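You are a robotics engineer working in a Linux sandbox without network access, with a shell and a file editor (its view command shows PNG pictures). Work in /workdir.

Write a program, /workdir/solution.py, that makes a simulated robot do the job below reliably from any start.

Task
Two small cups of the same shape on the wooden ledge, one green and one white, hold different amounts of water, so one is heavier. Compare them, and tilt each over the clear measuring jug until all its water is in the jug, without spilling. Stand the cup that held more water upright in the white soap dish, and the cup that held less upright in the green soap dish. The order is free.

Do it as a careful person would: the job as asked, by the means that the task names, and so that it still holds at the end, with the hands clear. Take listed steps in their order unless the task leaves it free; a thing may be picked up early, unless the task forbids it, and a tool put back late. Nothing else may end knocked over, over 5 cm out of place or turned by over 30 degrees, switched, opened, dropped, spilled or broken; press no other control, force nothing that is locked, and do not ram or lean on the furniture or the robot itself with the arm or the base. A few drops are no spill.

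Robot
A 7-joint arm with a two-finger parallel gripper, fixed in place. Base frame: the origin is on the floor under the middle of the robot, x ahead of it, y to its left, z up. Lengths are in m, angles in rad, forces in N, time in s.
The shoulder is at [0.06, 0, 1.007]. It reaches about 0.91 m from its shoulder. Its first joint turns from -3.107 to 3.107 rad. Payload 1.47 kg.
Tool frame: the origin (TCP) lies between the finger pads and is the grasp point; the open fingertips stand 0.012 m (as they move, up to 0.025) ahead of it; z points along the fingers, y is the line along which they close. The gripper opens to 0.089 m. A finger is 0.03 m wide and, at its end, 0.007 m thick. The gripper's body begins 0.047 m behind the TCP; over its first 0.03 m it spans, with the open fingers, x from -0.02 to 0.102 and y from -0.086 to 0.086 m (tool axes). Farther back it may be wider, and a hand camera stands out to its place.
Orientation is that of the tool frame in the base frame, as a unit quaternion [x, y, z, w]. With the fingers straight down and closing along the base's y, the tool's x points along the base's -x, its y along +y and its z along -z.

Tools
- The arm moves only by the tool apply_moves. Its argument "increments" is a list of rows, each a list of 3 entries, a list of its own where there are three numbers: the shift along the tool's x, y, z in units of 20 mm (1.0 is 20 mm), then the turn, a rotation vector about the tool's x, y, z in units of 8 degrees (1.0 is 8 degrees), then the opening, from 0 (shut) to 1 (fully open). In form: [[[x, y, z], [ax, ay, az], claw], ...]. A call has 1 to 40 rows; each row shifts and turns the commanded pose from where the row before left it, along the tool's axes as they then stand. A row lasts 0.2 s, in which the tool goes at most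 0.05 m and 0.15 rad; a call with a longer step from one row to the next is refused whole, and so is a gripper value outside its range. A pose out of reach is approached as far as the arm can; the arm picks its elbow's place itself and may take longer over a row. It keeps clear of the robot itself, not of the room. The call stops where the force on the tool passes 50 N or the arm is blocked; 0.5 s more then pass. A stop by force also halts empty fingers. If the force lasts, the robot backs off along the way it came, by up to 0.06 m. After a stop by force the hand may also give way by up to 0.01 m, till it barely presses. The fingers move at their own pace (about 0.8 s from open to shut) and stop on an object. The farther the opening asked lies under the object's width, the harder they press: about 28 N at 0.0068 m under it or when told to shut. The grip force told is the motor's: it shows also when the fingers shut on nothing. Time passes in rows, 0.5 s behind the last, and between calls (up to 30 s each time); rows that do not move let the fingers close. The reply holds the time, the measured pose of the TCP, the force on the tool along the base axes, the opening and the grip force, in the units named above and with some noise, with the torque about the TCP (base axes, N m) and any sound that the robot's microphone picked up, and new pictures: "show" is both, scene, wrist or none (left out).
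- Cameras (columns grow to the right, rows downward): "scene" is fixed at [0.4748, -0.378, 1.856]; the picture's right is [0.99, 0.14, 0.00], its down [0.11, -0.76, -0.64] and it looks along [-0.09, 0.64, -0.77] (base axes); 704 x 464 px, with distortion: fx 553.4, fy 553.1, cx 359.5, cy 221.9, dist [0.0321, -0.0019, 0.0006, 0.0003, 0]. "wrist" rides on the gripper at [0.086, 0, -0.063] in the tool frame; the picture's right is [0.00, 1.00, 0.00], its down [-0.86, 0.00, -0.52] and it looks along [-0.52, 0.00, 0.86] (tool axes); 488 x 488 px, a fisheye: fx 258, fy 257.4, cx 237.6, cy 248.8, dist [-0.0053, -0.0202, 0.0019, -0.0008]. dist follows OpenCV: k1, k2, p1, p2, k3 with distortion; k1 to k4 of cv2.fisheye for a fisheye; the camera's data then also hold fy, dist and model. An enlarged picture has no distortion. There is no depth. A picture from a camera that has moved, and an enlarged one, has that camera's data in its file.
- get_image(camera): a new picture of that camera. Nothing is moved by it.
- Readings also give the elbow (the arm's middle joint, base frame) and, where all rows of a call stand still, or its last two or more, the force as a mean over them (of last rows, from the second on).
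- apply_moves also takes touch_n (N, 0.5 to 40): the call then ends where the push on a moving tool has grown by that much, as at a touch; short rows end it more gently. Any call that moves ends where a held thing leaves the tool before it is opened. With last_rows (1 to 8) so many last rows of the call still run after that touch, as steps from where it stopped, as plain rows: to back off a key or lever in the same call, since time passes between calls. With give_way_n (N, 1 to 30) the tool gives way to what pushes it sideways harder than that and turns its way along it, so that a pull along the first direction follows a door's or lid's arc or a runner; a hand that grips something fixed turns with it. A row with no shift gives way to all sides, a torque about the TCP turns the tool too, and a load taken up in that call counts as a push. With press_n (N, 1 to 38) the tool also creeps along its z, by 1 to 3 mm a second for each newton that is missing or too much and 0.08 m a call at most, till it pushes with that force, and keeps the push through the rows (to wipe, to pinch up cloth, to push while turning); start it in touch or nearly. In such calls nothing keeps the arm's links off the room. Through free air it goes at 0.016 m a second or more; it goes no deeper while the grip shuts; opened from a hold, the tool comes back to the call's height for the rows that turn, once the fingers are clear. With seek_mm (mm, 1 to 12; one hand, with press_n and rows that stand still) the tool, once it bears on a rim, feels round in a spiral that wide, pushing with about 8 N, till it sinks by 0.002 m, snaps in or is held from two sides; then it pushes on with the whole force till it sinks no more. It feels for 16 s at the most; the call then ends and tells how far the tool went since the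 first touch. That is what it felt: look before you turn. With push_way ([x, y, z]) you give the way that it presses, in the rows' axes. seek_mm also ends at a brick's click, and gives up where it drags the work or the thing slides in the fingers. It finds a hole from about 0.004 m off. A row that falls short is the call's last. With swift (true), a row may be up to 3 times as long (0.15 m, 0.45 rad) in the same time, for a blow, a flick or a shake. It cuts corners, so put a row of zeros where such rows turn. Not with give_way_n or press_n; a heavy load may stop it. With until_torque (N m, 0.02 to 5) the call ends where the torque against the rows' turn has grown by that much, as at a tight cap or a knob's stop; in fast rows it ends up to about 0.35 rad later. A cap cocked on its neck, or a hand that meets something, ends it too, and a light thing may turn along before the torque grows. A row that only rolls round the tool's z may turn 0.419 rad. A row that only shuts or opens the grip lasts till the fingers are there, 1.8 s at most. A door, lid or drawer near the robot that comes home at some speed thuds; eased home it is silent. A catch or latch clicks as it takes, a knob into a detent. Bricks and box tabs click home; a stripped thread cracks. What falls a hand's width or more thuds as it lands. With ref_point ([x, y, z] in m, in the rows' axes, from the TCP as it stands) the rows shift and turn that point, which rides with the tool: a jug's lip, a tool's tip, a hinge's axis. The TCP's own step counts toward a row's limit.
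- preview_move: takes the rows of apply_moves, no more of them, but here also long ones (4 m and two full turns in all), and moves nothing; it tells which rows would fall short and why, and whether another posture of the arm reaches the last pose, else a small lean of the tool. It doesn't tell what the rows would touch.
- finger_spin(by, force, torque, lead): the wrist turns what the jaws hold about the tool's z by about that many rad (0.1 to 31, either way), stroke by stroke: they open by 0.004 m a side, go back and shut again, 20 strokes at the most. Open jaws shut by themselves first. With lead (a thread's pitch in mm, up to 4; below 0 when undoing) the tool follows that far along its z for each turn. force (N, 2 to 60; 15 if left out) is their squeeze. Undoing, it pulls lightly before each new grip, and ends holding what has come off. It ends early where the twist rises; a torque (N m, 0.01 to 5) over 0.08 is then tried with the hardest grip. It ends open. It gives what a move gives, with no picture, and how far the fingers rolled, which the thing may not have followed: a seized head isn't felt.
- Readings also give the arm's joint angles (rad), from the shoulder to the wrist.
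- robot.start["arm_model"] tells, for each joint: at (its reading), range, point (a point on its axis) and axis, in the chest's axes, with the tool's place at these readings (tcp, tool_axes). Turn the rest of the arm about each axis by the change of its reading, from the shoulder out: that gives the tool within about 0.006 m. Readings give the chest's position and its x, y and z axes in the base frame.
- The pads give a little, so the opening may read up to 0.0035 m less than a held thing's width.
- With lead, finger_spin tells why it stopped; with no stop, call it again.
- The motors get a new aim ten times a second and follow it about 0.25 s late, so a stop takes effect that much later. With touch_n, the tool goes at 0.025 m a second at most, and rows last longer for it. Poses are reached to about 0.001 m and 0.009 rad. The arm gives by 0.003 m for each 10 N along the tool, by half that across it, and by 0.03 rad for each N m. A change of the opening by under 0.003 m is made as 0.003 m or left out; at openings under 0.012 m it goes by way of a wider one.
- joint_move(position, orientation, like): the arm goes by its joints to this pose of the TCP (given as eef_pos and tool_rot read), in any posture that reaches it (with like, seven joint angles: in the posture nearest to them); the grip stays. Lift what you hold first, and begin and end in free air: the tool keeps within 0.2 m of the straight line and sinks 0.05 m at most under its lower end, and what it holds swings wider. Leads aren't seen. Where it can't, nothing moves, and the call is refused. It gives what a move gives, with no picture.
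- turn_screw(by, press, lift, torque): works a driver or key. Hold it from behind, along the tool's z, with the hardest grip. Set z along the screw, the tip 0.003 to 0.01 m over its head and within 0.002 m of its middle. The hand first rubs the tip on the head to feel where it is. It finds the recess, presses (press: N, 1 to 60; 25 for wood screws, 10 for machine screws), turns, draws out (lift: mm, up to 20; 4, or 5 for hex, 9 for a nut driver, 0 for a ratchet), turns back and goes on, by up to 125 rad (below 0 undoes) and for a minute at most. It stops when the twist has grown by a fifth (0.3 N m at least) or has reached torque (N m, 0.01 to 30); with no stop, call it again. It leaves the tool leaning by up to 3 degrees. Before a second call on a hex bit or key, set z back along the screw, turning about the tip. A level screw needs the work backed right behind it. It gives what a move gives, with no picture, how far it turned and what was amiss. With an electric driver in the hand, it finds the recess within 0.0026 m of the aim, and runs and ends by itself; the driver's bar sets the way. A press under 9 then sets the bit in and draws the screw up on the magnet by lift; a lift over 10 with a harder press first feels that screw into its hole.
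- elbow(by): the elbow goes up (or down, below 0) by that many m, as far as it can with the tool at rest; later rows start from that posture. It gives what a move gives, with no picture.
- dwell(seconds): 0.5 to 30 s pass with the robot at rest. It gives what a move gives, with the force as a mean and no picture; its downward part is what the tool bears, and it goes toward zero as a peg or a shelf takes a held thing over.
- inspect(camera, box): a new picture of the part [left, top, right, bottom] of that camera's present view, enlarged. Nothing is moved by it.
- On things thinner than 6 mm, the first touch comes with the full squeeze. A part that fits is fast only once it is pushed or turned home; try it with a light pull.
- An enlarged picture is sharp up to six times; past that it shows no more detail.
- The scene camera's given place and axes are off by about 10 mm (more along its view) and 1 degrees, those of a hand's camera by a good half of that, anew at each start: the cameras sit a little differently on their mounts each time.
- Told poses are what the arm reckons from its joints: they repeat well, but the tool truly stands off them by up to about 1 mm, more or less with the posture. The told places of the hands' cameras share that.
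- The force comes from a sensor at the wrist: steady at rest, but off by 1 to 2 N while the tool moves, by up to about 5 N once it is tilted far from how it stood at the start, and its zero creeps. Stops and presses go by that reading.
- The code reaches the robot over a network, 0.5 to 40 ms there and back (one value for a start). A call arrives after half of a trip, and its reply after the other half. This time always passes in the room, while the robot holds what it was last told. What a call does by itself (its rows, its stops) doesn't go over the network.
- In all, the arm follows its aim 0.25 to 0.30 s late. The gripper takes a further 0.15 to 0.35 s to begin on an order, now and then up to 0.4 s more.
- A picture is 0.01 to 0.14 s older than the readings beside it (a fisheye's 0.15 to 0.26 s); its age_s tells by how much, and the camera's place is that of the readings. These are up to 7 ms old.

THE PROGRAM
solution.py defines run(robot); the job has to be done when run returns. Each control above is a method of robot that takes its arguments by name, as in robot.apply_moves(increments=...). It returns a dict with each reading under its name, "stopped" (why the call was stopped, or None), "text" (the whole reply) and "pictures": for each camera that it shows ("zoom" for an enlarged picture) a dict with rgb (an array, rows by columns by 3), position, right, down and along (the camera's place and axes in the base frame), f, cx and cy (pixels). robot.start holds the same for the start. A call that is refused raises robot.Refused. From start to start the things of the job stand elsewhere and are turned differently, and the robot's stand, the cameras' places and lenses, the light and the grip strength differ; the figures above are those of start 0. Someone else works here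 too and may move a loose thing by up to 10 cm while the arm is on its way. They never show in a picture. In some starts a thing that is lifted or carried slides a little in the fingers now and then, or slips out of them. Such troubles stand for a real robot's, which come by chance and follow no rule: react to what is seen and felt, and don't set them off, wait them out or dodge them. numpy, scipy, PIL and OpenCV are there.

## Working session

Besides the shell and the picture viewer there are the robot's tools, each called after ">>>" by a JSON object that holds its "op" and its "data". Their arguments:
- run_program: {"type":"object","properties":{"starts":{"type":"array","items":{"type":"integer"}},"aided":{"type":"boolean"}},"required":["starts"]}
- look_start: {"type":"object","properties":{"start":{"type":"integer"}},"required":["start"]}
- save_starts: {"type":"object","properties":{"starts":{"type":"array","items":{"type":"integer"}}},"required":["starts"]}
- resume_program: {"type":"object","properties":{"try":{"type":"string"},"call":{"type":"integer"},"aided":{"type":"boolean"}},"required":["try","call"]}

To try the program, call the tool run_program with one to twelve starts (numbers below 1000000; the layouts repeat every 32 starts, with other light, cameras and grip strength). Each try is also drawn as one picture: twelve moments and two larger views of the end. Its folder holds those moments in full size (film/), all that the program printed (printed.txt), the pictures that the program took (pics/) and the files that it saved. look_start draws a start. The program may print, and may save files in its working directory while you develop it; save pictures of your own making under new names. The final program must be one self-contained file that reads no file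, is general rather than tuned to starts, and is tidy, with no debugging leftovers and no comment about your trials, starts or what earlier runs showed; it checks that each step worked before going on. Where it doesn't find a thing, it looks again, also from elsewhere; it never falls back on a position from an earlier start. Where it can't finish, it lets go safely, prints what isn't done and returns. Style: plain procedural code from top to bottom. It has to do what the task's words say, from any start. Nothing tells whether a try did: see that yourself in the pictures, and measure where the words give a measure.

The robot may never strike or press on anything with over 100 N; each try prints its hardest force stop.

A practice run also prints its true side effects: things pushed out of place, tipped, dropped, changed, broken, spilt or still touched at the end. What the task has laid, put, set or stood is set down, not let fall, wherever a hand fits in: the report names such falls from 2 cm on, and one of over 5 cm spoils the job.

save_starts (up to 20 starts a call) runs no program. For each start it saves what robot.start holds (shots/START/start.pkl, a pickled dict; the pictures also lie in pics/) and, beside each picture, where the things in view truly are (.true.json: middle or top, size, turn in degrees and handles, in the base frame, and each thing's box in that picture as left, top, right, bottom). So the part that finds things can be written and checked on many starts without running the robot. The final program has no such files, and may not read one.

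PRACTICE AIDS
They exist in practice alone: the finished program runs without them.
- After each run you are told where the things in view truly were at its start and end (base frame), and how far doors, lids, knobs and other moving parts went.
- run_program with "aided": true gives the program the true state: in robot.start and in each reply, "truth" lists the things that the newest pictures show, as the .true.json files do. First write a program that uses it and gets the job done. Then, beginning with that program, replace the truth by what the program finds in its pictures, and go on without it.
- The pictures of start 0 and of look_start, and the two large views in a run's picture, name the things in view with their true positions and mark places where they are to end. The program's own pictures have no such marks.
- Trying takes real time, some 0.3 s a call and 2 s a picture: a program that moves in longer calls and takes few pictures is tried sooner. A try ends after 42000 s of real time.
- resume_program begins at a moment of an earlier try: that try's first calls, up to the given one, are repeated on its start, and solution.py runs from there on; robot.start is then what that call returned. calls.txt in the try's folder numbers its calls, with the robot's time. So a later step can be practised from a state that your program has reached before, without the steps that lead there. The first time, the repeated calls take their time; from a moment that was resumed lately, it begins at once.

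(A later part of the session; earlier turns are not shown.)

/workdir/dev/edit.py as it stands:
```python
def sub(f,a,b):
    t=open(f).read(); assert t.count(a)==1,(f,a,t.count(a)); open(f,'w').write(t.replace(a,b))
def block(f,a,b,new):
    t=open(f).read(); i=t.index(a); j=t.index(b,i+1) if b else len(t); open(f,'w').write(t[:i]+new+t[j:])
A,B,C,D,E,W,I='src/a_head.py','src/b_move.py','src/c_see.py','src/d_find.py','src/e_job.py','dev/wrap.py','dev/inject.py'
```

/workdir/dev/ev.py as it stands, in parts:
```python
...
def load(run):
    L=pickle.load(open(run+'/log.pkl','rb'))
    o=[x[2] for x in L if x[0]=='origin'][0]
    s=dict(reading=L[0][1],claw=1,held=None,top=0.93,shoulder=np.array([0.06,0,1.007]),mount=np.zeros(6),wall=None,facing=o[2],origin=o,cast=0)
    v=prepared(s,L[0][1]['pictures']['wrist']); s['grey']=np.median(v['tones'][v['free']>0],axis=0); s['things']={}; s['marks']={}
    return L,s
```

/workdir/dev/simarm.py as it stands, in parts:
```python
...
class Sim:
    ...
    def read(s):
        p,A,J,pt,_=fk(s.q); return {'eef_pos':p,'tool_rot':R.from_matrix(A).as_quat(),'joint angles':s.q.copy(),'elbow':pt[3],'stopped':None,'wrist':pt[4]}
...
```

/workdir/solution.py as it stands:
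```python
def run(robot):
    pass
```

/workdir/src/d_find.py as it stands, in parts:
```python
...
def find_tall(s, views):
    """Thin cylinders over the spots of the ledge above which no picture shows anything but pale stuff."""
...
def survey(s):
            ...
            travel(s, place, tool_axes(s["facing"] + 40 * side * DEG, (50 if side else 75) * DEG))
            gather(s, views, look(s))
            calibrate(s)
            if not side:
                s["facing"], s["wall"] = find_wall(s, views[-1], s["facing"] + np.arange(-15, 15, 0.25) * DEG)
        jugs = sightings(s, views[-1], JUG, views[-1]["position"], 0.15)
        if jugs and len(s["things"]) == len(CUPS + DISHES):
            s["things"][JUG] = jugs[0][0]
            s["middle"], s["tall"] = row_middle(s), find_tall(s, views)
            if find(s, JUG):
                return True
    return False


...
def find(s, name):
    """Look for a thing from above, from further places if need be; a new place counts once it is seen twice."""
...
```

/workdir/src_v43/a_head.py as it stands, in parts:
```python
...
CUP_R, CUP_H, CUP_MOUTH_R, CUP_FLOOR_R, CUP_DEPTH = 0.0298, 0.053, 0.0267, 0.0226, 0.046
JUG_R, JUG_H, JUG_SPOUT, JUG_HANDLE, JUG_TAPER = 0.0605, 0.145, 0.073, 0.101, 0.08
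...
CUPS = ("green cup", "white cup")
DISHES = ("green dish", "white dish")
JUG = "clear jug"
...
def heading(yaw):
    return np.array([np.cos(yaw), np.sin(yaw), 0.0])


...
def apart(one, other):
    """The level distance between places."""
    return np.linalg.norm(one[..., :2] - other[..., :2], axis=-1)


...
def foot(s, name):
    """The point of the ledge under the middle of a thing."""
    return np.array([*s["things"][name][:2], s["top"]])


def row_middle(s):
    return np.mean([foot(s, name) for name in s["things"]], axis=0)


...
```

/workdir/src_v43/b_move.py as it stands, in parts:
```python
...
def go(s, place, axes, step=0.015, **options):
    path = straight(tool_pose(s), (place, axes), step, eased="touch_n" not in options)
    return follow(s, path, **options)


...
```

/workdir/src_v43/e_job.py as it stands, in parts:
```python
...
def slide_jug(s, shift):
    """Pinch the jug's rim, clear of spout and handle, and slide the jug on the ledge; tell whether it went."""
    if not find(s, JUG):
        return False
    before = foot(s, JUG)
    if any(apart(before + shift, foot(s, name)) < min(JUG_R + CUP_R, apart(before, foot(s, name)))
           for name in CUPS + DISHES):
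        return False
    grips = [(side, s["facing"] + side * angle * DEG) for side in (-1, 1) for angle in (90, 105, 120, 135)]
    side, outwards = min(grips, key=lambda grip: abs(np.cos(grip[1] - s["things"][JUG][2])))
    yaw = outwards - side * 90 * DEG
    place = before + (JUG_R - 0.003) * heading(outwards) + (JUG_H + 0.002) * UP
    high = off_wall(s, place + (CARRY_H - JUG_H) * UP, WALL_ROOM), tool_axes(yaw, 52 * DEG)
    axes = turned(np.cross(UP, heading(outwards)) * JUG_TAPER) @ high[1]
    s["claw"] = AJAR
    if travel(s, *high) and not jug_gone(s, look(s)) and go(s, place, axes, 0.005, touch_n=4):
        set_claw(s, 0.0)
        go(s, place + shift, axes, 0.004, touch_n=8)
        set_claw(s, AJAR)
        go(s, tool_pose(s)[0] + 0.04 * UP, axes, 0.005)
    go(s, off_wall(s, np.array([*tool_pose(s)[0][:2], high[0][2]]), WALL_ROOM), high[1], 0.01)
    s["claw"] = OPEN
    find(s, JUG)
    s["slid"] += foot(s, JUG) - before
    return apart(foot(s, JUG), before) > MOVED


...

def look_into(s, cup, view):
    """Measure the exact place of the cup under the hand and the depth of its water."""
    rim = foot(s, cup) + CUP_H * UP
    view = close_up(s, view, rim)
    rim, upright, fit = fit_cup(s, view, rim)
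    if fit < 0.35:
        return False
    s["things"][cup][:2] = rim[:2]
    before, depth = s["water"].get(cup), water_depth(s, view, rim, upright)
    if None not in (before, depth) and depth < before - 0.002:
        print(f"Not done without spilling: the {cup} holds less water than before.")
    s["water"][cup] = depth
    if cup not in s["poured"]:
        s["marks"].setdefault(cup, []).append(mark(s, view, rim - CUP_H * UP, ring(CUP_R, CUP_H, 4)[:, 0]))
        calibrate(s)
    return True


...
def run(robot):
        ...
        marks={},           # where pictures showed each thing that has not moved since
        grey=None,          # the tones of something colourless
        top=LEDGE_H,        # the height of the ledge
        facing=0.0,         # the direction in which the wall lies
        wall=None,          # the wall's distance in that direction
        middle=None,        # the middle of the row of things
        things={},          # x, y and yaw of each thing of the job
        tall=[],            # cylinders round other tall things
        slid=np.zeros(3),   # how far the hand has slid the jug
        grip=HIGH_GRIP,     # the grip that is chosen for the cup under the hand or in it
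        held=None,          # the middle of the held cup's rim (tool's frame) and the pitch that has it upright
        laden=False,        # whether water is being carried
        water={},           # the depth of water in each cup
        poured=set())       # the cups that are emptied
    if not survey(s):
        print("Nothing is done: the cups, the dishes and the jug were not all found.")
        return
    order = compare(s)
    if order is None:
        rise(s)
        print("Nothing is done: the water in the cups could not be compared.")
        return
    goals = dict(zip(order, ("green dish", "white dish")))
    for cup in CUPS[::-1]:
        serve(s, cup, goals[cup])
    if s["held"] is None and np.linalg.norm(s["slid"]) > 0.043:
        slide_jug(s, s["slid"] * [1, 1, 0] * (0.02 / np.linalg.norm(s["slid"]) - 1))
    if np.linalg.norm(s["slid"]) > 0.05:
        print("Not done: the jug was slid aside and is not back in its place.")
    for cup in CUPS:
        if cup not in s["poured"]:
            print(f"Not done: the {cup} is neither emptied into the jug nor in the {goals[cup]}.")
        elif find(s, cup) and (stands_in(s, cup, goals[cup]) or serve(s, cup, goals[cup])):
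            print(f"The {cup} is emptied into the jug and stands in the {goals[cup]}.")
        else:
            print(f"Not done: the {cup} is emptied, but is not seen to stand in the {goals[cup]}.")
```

```bash
cd /workdir && cat > /tmp/e.py <<'EOF'
exec(open('dev/edit.py').read())
sub(E,'''    if any(apart(before + shift, foot(s, name)) < min(JUG_R + CUP_R, apart(before, foot(s, name)))
           for name in CUPS + DISHES):
        return False
''','''    handle = before + (JUG_HANDLE - 0.012) * heading(s["things"][JUG][2])
    if any(apart(part + shift, foot(s, name)) < min(radius + CUP_R, apart(part, foot(s, name)))
           for name in CUPS + DISHES for part, radius in ((before, JUG_R), (handle, 0.015))):
        return False
''')
sub(E,'''        go(s, place + shift, axes, 0.004, touch_n=8)
''','''        s["slid"] = True
        go(s, place + shift, axes, 0.004, touch_n=8)
''')
sub(E,'''    s["slid"] += foot(s, JUG) - before
''','')
sub(E,'''def look_into(''','''def return_jug(s):
    """Slide the jug back until it is near the place where it first stood; tell whether it is."""
    if s["held"] is None and find(s, JUG):
        for short in (0.02, 0.02, 0.03, 0.036):
            way = (s["home"] - foot(s, JUG)) * [1, 1, 0]
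            length = np.linalg.norm(way)
            if length > 0.04:
                slide_jug(s, way / length * min(length - short, 0.05))
    return apart(s["home"], foot(s, JUG)) < 0.05


def look_into(''')
block(E,'''    if s["held"] is None and np.linalg.norm(s["slid"])''','''        print("Not done: the jug''','''    if s["slid"] and not return_jug(s):
''')
sub(E,'''        slid=np.zeros(3),   # how far the hand has slid the jug
''','''        home=None,          # where the jug first stood
        slid=False,         # whether the hand has slid the jug
''')
sub(D,'''            s["middle"], s["tall"] = row_middle(s), find_tall(s, views)
''','''            s["middle"], s["home"], s["tall"] = row_middle(s), foot(s, JUG), find_tall(s, views)
''')
EOF
python3 /tmp/e.py; cat > dev/res5.py <<'EOF'

def run(robot):
    s=dict(pickle.load(open('/workdir/dev/s286.pkl','rb')),robot=robot,reading=robot.start,marks={},poured=set(CUPS),slid=True)
    s['home']=foot(s,JUG)
    print(return_jug(s))
    print(''.join(l[:150]+'\n' for l in open('out.txt').read().splitlines() if 'ELBOW' not in l))
EOF
python3 -c "
import pickle
L=pickle.load(open('runs/045_start286/log.pkl','rb')); pickle.dump(L[-1][1],open('dev/s286.pkl','wb'))"; cat src/*.py dev/wrap.py dev/res5.py > solution.py
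```

```text
(no output)
```

>>> {"op": "resume_program", "data": {"try": "044_start286", "call": 214}}

```text
start 286: the program ran to its end; ended at 492 s after 20 calls; force stops 0; side effects: none; picture: runs/047_start286/film.png
truly, at the start (base frame, m): candle cup middle [0.48, 0.098, 0.956], turned -137.0 degrees; measuring jug middle [0.416, 0.201, 1.002], turned 43.0 degrees; soap dish middle [0.578, 0.029, 0.941], turned 28.0 degrees; candle cup middle [0.298, 0.356, 0.956], turned 176.0 degrees; soap dish middle [0.22, 0.453, 0.941], turned 54.0 degrees; toilet roll middle [0.082, 0.494, 1.172], turned -25.0 degrees; toilet roll middle [0.085, 0.52, 1.075], turned 25.0 degrees; air freshener can middle [0.174, 0.567, 1.075], turned 105.0 degrees
truly, at the end (base frame, m): candle cup middle [0.575, 0.028, 0.96], turned -156.0 degrees; measuring jug middle [0.411, 0.224, 1.002], turned 45.0 degrees; soap dish middle [0.578, 0.029, 0.941], turned 28.0 degrees; candle cup middle [0.221, 0.452, 0.96], turned -118.0 degrees; soap dish middle [0.22, 0.453, 0.941], turned 54.0 degrees; toilet roll middle [0.082, 0.494, 1.172], turned -25.0 degrees
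True
 < find (clear jug) True (clear jug)[0.375 0.241 0.667]
 > slide_jug ([ 0.021 -0.031  0.   ]) t 466.2
   < find (clear jug) True (clear jug)[0.374 0.241 0.656]
   < jug_gone ({}) False 
   < set_claw (0) None [0.0072, 28.5, [1.0, 1.5, -0.3]]
   < set_claw (0.35) None [0.0305, 0.1, [0.7, 1.3, -0.3]]
   < find (clear jug) True (clear jug)[0.403 0.214 0.796]
 < slide_jug  True
```

```bash
cd /workdir && cat > /tmp/h.py <<'EOF'
import glob,pickle,numpy as np
n=0
for f in sorted(glob.glob('runs/*/log.pkl')):
    try:
        L=pickle.load(open(f,'rb'))
        a=[st for k,st,_ in L if 'find' in k and 'survey' in k][0]['things']['clear jug']; b=[st for k,st,_ in L if 'survey' not in k][0]['things']['clear jug']
    except Exception: continue
    n+=1
    if np.linalg.norm((a-b)[:2])>0.003: print(f,((b-a)*1000).round())
print(n)
EOF
python3 /tmp/h.py
```

```text
31
```

```bash
cd /workdir && cat > /tmp/e.py <<'EOF'
exec(open('dev/edit.py').read())
sub(D,'''            s["middle"], s["home"], s["tall"] = row_middle(s), foot(s, JUG), find_tall(s, views)
            if find(s, JUG):
''','''            s["middle"], s["tall"] = row_middle(s), find_tall(s, views)
            if find(s, JUG):
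                s["home"] = foot(s, JUG)
''')
EOF
python3 /tmp/e.py; cp -r src src_v48; cat src/*.py > solution.py; python3 -c "import solution"; rm -rf __pycache__; awk '{ if (length($0)>m) m=length($0) } END {print m, NR}' solution.py; grep -n '"slid"\|"home"' solution.py
```

```text
118 1062
638:                s["home"] = foot(s, JUG)
770:        s["slid"] = True
794:            way = (s["home"] - foot(s, JUG)) * [1, 1, 0]
798:    return apart(s["home"], foot(s, JUG)) < 0.05
1054:    if s["slid"] and not return_jug(s):
```

>>> {"op": "run_program", "data": {"starts": [293,296,297,300,303,306,308,310,314,316,318,319]}}

```text
start 293: the program ran to its end; ended at 405 s after 188 calls; force stops 0; side effects: none; picture: runs/048_start293/film.png
truly, at the start (base frame, m): candle cup middle [0.415, -0.379, 0.956], turned -124.0 degrees; measuring jug middle [0.486, -0.252, 1.002], turned 153.0 degrees; soap dish middle [0.29, -0.438, 0.941], turned 105.0 degrees; candle cup middle [0.654, -0.167, 0.956], turned 153.0 degrees; soap dish middle [0.647, -0.013, 0.941], turned 126.0 degrees
truly, at the end (base frame, m): candle cup middle [0.291, -0.438, 0.96], turned -140.0 degrees; measuring jug middle [0.486, -0.252, 1.002], turned 153.0 degrees; soap dish middle [0.29, -0.438, 0.941], turned 105.0 degrees; candle cup middle [0.646, -0.014, 0.96], turned -114.0 degrees; soap dish middle [0.647, -0.013, 0.941], turned 126.0 degrees; toilet roll middle [0.732, 0.086, 1.172], turned -115.0 degrees; toilet roll middle [0.759, 0.083, 1.075], turned -65.0 degrees; air freshener can middle [0.805, -0.006, 1.075], turned 15.0 degrees; toilet roll middle [0.764, 0.096, 0.978], turned -105.0 degrees; tall pillar candle middle [0.879, 0.076, 1.025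], turned -45.0 degrees
green cup: 25 mm of water, white cup: 15 mm of water
The green cup is emptied into the jug and stands in the white dish.
The white cup is emptied into the jug and stands in the green dish.

start 296: the program ran to its end; ended at 369 s after 170 calls; force stops 0; side effects: none; picture: runs/048_start296/film.png
truly, at the start (base frame, m): candle cup middle [0.364, -0.346, 0.956], turned -102.0 degrees; measuring jug middle [0.476, -0.252, 1.002], turned -46.0 degrees; soap dish middle [0.276, -0.431, 0.941], turned -45.0 degrees; candle cup middle [0.624, -0.196, 0.956], turned -55.0 degrees; soap dish middle [0.653, -0.027, 0.941], turned 74.0 degrees
truly, at the end (base frame, m): candle cup middle [0.276, -0.429, 0.96], turned -143.0 degrees; measuring jug middle [0.476, -0.252, 1.002], turned -46.0 degrees; soap dish middle [0.276, -0.431, 0.941], turned -45.0 degrees; candle cup middle [0.651, -0.028, 0.96], turned -18.0 degrees; soap dish middle [0.653, -0.027, 0.941], turned 74.0 degrees; toilet roll middle [0.732, 0.086, 1.172], turned -115.0 degrees; toilet roll middle [0.759, 0.083, 1.075], turned -65.0 degrees; air freshener can middle [0.805, -0.006, 1.075], turned 15.0 degrees; toilet roll middle [0.764, 0.096, 0.978], turned -105.0 degrees; tall pillar candle middle [0.879, 0.076, 1.025], turned -45.0 degrees
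green cup: 30 mm of water, white cup: 12 mm of water
The green cup is emptied into the jug and stands in the white dish.
The white cup is emptied into the jug and stands in the green dish.

start 297: the program ran to its end; ended at 376 s after 178 calls; force stops 0; side effects: none; picture: runs/048_start297/film.png
truly, at the start (base frame, m): candle cup middle [0.585, 0.169, 0.956], turned 148.0 degrees; measuring jug middle [0.429, 0.237, 1.002], turned 148.0 degrees; soap dish middle [0.649, 0.095, 0.941], turned -143.0 degrees; candle cup middle [0.344, 0.397, 0.956], turned -89.0 degrees; soap dish middle [0.229, 0.438, 0.941], turned 24.0 degrees
truly, at the end (base frame, m): candle cup middle [0.649, 0.096, 0.96], turned 69.0 degrees; measuring jug middle [0.429, 0.237, 1.002], turned 148.0 degrees; soap dish middle [0.649, 0.095, 0.941], turned -143.0 degrees; candle cup middle [0.229, 0.439, 0.96], turned -26.0 degrees; soap dish middle [0.229, 0.438, 0.941], turned 24.0 degrees; toilet roll middle [0.115, 0.532, 1.172], turned -25.0 degrees; toilet roll middle [0.117, 0.559, 1.075], turned 25.0 degrees; air freshener can middle [0.206, 0.605, 1.075], turned 105.0 degrees; toilet roll middle [0.105, 0.564, 0.978], turned -15.0 degrees
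green cup: 24 mm of water, white cup: 13 mm of water
The green cup is emptied into the jug and stands in the white dish.
The white cup is emptied into the jug and stands in the green dish.

start 300: the program ran to its end; ended at 373 s after 177 calls; force stops 0; side effects: none; picture: runs/048_start300/film.png
truly, at the start (base frame, m): candle cup middle [0.198, -0.545, 0.956], turned 15.0 degrees; measuring jug middle [0.279, -0.411, 1.002], turned 157.0 degrees; soap dish middle [0.143, -0.636, 0.941], turned -51.0 degrees; candle cup middle [0.459, -0.354, 0.956], turned 132.0 degrees; soap dish middle [0.499, -0.212, 0.941], turned 146.0 degrees
truly, at the end (base frame, m): candle cup middle [0.144, -0.635, 0.96], turned -50.0 degrees; measuring jug middle [0.279, -0.411, 1.002], turned 157.0 degrees; soap dish middle [0.143, -0.636, 0.941], turned -51.0 degrees; candle cup middle [0.498, -0.21, 0.96], turned 177.0 degrees; soap dish middle [0.499, -0.212, 0.941], turned 146.0 degrees; toilet roll middle [0.549, -0.085, 1.172], turned -115.0 degrees; toilet roll middle [0.576, -0.087, 1.075], turned -65.0 degrees; air freshener can middle [0.622, -0.177, 1.075], turned 15.0 degrees; toilet roll middle [0.581, -0.075, 0.978], turned -105.0 degrees; tall pillar candle middle [0.696, -0.094, 1.025], turned -45.0 degrees
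green cup: 25 mm of water, white cup: 15 mm of water
The green cup is emptied into the jug and stands in the white dish.
The white cup is emptied into the jug and stands in the green dish.

start 303: the program ran to its end; ended at 358 s after 163 calls; force stops 0; side effects: none; picture: runs/048_start303/film.png
truly, at the start (base frame, m): candle cup middle [0.664, 0.278, 0.956], turned -169.0 degrees; measuring jug middle [0.513, 0.348, 1.002], turned 47.0 degrees; soap dish middle [0.746, 0.17, 0.941], turned 71.0 degrees; candle cup middle [0.465, 0.496, 0.956], turned 92.0 degrees; soap dish middle [0.303, 0.515, 0.941], turned -169.0 degrees; toilet roll middle [0.186, 0.602, 1.172], turned -25.0 degrees
truly, at the end (base frame, m): candle cup middle [0.75, 0.173, 0.96], turned 98.0 degrees; measuring jug middle [0.513, 0.348, 1.002], turned 47.0 degrees; soap dish middle [0.746, 0.17, 0.941], turned 71.0 degrees; candle cup middle [0.303, 0.514, 0.96], turned 100.0 degrees; soap dish middle [0.303, 0.515, 0.941], turned -169.0 degrees; toilet roll middle [0.186, 0.602, 1.172], turned -25.0 degrees; toilet roll middle [0.189, 0.629, 1.075], turned 25.0 degrees; air freshener can middle [0.278, 0.675, 1.075], turned 105.0 degrees; toilet roll middle [0.176, 0.634, 0.978], turned -15.0 degrees; tall pillar candle middle [0.196, 0.749, 1.025], turned 45.0 degrees
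green cup: 24 mm of water, white cup: 15 mm of water
The green cup is no longer in the fingers.
The green cup is emptied into the jug and stands in the white dish.
The white cup is emptied into the jug and stands in the green dish.

start 306: the program ran to its end; ended at 389 s after 187 calls; force stops 0; side effects: none; picture: runs/048_start306/film.png
truly, at the start (base frame, m): candle cup middle [0.491, 0.143, 0.956], turned -105.0 degrees; measuring jug middle [0.428, 0.293, 1.002], turned -154.0 degrees; soap dish middle [0.608, 0.099, 0.941], turned 45.0 degrees; candle cup middle [0.311, 0.417, 0.956], turned -72.0 degrees; soap dish middle [0.202, 0.455, 0.941], turned -137.0 degrees
truly, at the end (base frame, m): candle cup middle [0.608, 0.099, 0.96], turned -107.0 degrees; measuring jug middle [0.428, 0.293, 1.002], turned -154.0 degrees; soap dish middle [0.608, 0.099, 0.941], turned 45.0 degrees; candle cup middle [0.203, 0.453, 0.96], turned 10.0 degrees; soap dish middle [0.202, 0.455, 0.941], turned -137.0 degrees; toilet roll middle [0.091, 0.555, 1.172], turned -25.0 degrees; toilet roll middle [0.094, 0.582, 1.075], turned 25.0 degrees; air freshener can middle [0.183, 0.629, 1.075], turned 105.0 degrees; toilet roll middle [0.081, 0.588, 0.978], turned -15.0 degrees; tall pillar candle middle [0.101, 0.702, 1.025], turned 45.0 degrees
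green cup: 29 mm of water, white cup: 15 mm of water
The green cup is emptied into the jug and stands in the white dish.
The white cup is emptied into the jug and stands in the green dish.

start 308: the program ran to its end; ended at 444 s after 214 calls; force stops 0; side effects: none; picture: runs/048_start308/film.png
truly, at the start (base frame, m): candle cup middle [0.619, 0.213, 0.956], turned -17.0 degrees; measuring jug middle [0.492, 0.3, 1.002], turned 135.0 degrees; soap dish middle [0.648, 0.079, 0.941], turned 126.0 degrees; candle cup middle [0.43, 0.44, 0.956], turned 86.0 degrees; soap dish middle [0.32, 0.495, 0.941], turned 128.0 degrees
truly, at the end (base frame, m): candle cup middle [0.646, 0.08, 0.96], turned -70.0 degrees; measuring jug middle [0.491, 0.305, 1.002], turned 140.0 degrees; soap dish middle [0.648, 0.079, 0.941], turned 126.0 degrees; candle cup middle [0.319, 0.493, 0.96], turned 133.0 degrees; soap dish middle [0.32, 0.495, 0.941], turned 128.0 degrees; toilet roll middle [0.162, 0.555, 1.172], turned -25.0 degrees; toilet roll middle [0.165, 0.582, 1.075], turned 25.0 degrees; air freshener can middle [0.254, 0.629, 1.075], turned 105.0 degrees; toilet roll middle [0.152, 0.588, 0.978], turned -15.0 degrees; tall pillar candle middle [0.172, 0.702, 1.025], turned 45.0 degrees
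green cup: 28 mm of water, white cup: 16 mm of water
The green cup is emptied into the jug and stands in the white dish.
The white cup is emptied into the jug and stands in the green dish.

start 310: the program ran to its end; ended at 366 s after 171 calls; force stops 0; side effects: none; picture: runs/048_start310/film.png
truly, at the start (base frame, m): candle cup middle [0.511, 0.244, 0.956], turned -145.0 degrees; measuring jug middle [0.416, 0.324, 1.002], turned 50.0 degrees; soap dish middle [0.608, 0.099, 0.941], turned 45.0 degrees; candle cup middle [0.265, 0.37, 0.956], turned 27.0 degrees; soap dish middle [0.223, 0.51, 0.941], turned -150.0 degrees; toilet roll middle [0.091, 0.555, 1.172], turned -25.0 degrees; toilet roll middle [0.094, 0.582, 1.075], turned 25.0 degrees; air freshener can middle [0.183, 0.629, 1.075], turned 105.0 degrees
truly, at the end (base frame, m): candle cup middle [0.608, 0.098, 0.96], turned 116.0 degrees; measuring jug middle [0.416, 0.324, 1.002], turned 50.0 degrees; soap dish middle [0.608, 0.099, 0.941], turned 45.0 degrees; candle cup middle [0.223, 0.509, 0.96], turned 61.0 degrees; soap dish middle [0.223, 0.51, 0.941], turned -150.0 degrees; toilet roll middle [0.091, 0.555, 1.172], turned -25.0 degrees; toilet roll middle [0.094, 0.582, 1.075], turned 25.0 degrees; air freshener can middle [0.183, 0.629, 1.075], turned 105.0 degrees; toilet roll middle [0.081, 0.588, 0.978], turned -15.0 degrees; tall pillar candle middle [0.101, 0.702, 1.025], turned 45.0 degrees; white hand towel middle [-0.128, 0.685, 1.317], its own corners [[-0.172, 0.633, 1.156], [-0.153, 0.641, 0.986], [-0.18, 0.764, 1.305], [-0.122, 0.685, 1.695]], 10% lying open
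green cup: 30 mm of water, white cup: 14 mm of water
The green cup is emptied into the jug and stands in the white dish.
The white cup is emptied into the jug and stands in the green dish.

start 314: the program ran to its end; ended at 396 s after 188 calls; force stops 0; side effects: none; picture: runs/048_start314/film.png
truly, at the start (base frame, m): candle cup middle [0.61, 0.153, 0.956], turned -131.0 degrees; measuring jug middle [0.492, 0.232, 1.002], turned -140.0 degrees; soap dish middle [0.626, 0.036, 0.941], turned -129.0 degrees; candle cup middle [0.39, 0.399, 0.956], turned -31.0 degrees; soap dish middle [0.304, 0.328, 0.941], turned 150.0 degrees
truly, at the end (base frame, m): candle cup middle [0.627, 0.036, 0.96], turned 137.0 degrees; measuring jug middle [0.492, 0.232, 1.002], turned -140.0 degrees; soap dish middle [0.626, 0.036, 0.941], turned -129.0 degrees; candle cup middle [0.305, 0.328, 0.96], turned -45.0 degrees; soap dish middle [0.304, 0.328, 0.941], turned 150.0 degrees; toilet roll middle [0.127, 0.52, 1.172], turned -25.0 degrees; toilet roll middle [0.129, 0.547, 1.075], turned 25.0 degrees; air freshener can middle [0.218, 0.593, 1.075], turned 105.0 degrees; toilet roll middle [0.117, 0.552, 0.978], turned -15.0 degrees
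green cup: 28 mm of water, white cup: 15 mm of water
The green cup is emptied into the jug and stands in the white dish.
The white cup is emptied into the jug and stands in the green dish.

start 316: the program ran to its end; ended at 408 s after 197 calls; force stops 0; side effects: none; picture: runs/048_start316/film.png
truly, at the start (base frame, m): candle cup middle [0.57, 0.123, 0.956], turned -173.0 degrees; measuring jug middle [0.448, 0.203, 1.002], turned 135.0 degrees; soap dish middle [0.601, -0.033, 0.941], turned 122.0 degrees; candle cup middle [0.344, 0.294, 0.956], turned 126.0 degrees; soap dish middle [0.284, 0.399, 0.941], turned 1.0 degrees
truly, at the end (base frame, m): candle cup middle [0.598, -0.03, 0.96], turned 112.0 degrees; measuring jug middle [0.448, 0.203, 1.002], turned 135.0 degrees; soap dish middle [0.601, -0.033, 0.941], turned 122.0 degrees; candle cup middle [0.284, 0.398, 0.96], turned -155.0 degrees; soap dish middle [0.284, 0.399, 0.941], turned 1.0 degrees; toilet roll middle [0.118, 0.457, 1.172], turned -25.0 degrees; air freshener can middle [0.21, 0.531, 1.075], turned 105.0 degrees; toilet roll middle [0.121, 0.484, 1.075], turned 25.0 degrees; toilet roll middle [0.108, 0.49, 0.978], turned -15.0 degrees; tall pillar candle middle [0.128, 0.605, 1.025], turned 45.0 degrees
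green cup: 30 mm of water, white cup: 15 mm of water
The white cup is no longer in the fingers.
The green cup is emptied into the jug and stands in the white dish.
The white cup is emptied into the jug and stands in the green dish.

start 318: the program ran to its end; ended at 378 s after 178 calls; force stops 0; side effects: none; picture: runs/048_start318/film.png
truly, at the start (base frame, m): candle cup middle [0.48, 0.098, 0.956], turned -137.0 degrees; measuring jug middle [0.416, 0.201, 1.002], turned 43.0 degrees; soap dish middle [0.578, 0.029, 0.941], turned 28.0 degrees; candle cup middle [0.298, 0.356, 0.956], turned 176.0 degrees; soap dish middle [0.22, 0.453, 0.941], turned 54.0 degrees; toilet roll middle [0.082, 0.494, 1.172], turned -25.0 degrees; toilet roll middle [0.085, 0.52, 1.075], turned 25.0 degrees; air freshener can middle [0.174, 0.567, 1.075], turned 105.0 degrees
truly, at the end (base frame, m): candle cup middle [0.577, 0.031, 0.96], turned 104.0 degrees; measuring jug middle [0.416, 0.201, 1.002], turned 43.0 degrees; soap dish middle [0.578, 0.029, 0.941], turned 28.0 degrees; candle cup middle [0.219, 0.451, 0.96], turned -166.0 degrees; soap dish middle [0.22, 0.453, 0.941], turned 54.0 degrees; toilet roll middle [0.082, 0.494, 1.172], turned -25.0 degrees; toilet roll middle [0.085, 0.52, 1.075], turned 25.0 degrees; air freshener can middle [0.174, 0.567, 1.075], turned 105.0 degrees; toilet roll middle [0.072, 0.526, 0.978], turned -15.0 degrees; tall pillar candle middle [0.092, 0.641, 1.025], turned 45.0 degrees
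green cup: 24 mm of water, white cup: 16 mm of water
The green cup is emptied into the jug and stands in the white dish.
The white cup is emptied into the jug and stands in the green dish.

start 319: the program ran to its end; ended at 417 s after 198 calls; force stops 0; side effects: none; picture: runs/048_start319/film.png
truly, at the start (base frame, m): candle cup middle [0.566, 0.175, 0.956], turned 132.0 degrees; measuring jug middle [0.463, 0.257, 1.002], turned 63.0 degrees; soap dish middle [0.662, 0.095, 0.941], turned -127.0 degrees; candle cup middle [0.374, 0.382, 0.956], turned -139.0 degrees; soap dish middle [0.206, 0.448, 0.941], turned 43.0 degrees
truly, at the end (base frame, m): candle cup middle [0.664, 0.095, 0.96], turned 82.0 degrees; measuring jug middle [0.463, 0.257, 1.002], turned 63.0 degrees; soap dish middle [0.662, 0.095, 0.941], turned -127.0 degrees; candle cup middle [0.205, 0.446, 0.96], turned -9.0 degrees; soap dish middle [0.206, 0.448, 0.941], turned 43.0 degrees; toilet roll middle [0.127, 0.52, 1.172], turned -25.0 degrees; toilet roll middle [0.13, 0.547, 1.075], turned 25.0 degrees; air freshener can middle [0.219, 0.593, 1.075], turned 105.0 degrees; toilet roll middle [0.117, 0.552, 0.978], turned -15.0 degrees; tall pillar candle middle [0.137, 0.667, 1.025], turned 45.0 degrees
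green cup: 28 mm of water, white cup: 16 mm of water
The green cup is emptied into the jug and stands in the white dish.
The white cup is emptied into the jug and stands in the green dish.
```

```bash
cd /workdir && cmp solution.py runs/048_start319/solution.py && echo same; python3 - <<'EOF'
import glob,cv2,numpy as np,json
T=[]
for d in sorted(glob.glob('runs/048_*')):
    f=sorted(glob.glob(d+'/pics/*_wrist.png'))
    if not f: print(d,'no pics'); continue
    P=[np.array(json.load(open(x[:-3]+'json'))['position']) for x in f]
    g=[x for x,p in zip(f,P) if np.linalg.norm(p-P[-1])>0.25][-1]
    im=np.hstack([cv2.resize(cv2.imread(x)[115:205,193:283],(130,130),interpolation=cv2.INTER_CUBIC) for x in (g,f[-1])])
    cv2.putText(im,d[-3:],(2,12),0,0.45,(0,255,255),1); T.append(im)
    if d[-3:] in('303','316'):
        z=sorted(glob.glob(d+'/pics/*_zoom.png')); Z=[cv2.resize(cv2.imread(x),(52,52),interpolation=cv2.INTER_AREA) for x in z][:20]
        globals()['r'+d[-3:]]=np.hstack(Z+[0*Z[0]]*(20-len(Z))); print(d,[round(json.load(open(x[:-3]+'json'))['position'][2],2) for x in z])
if T: cv2.imwrite('/tmp/a.png',np.vstack([np.hstack(T[i:i+4]) for i in (0,4,8)]+[r303,r316]))
EOF
```

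```text
same
runs/048_start303 [1.14, 1.14, 1.26, 1.23, 1.23, 1.11, 1.14, 1.12, 1.13, 1.14, 1.26, 1.23, 1.23, 1.11, 1.13, 1.12]
runs/048_start316 [1.13, 1.13, 1.26, 1.23, 1.23, 1.11, 1.13, 1.13, 1.12, 1.13, 1.13, 1.26, 1.23, 1.22, 1.09, 1.13, 1.12, 1.13]
```

View /tmp/a.png

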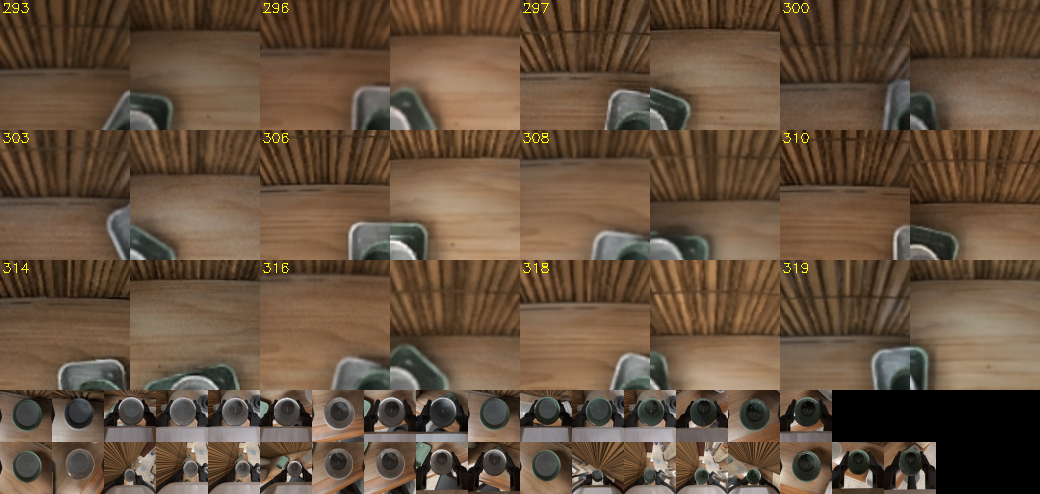

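```bash
cd /workdir && python3 - <<'EOF'
import glob,cv2,numpy as np,json
T=[]
for d in sorted(glob.glob('runs/048_*')):
    f=sorted(glob.glob(d+'/pics/*_wrist.png'))
    P=[np.array(json.load(open(x[:-3]+'json'))['position']) for x in f]
    g=[x for x,p in zip(f,P) if np.linalg.norm(p-P[-1])>0.25][-1]
    im=np.hstack([cv2.resize(cv2.imread(x)[165:265,c:c+110],(130,118),interpolation=cv2.INTER_CUBIC) for x,c in ((g,232),(f[-1],140))])
    cv2.putText(im,d[-3:],(2,12),0,0.45,(0,255,255),1); T.append(im)
    print(d[-3:],min(round(json.load(open(x))['f']) for x in glob.glob(d+'/pics/*_zoom.json')),end='; ')
cv2.imwrite('/tmp/a.png',np.vstack([np.hstack(T[i:i+4]) for i in (0,4,8)]))
print([round(json.load(open(x))['f']) for x in sorted(glob.glob('runs/048_start316/pics/*_zoom.json'))])
EOF
```

```text
293 351; 296 338; 297 289; 300 323; 303 386; 306 335; 308 295; 310 368; 314 297; 316 114; 318 275; 319 310; [603, 601, 114, 153, 153, 153, 616, 610, 296, 305, 606, 114, 114, 114, 114, 604, 288, 297]
```

View /tmp/a.png

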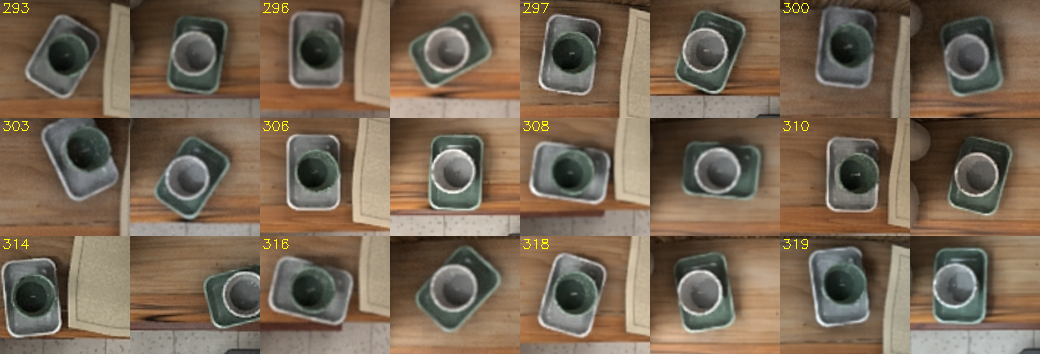

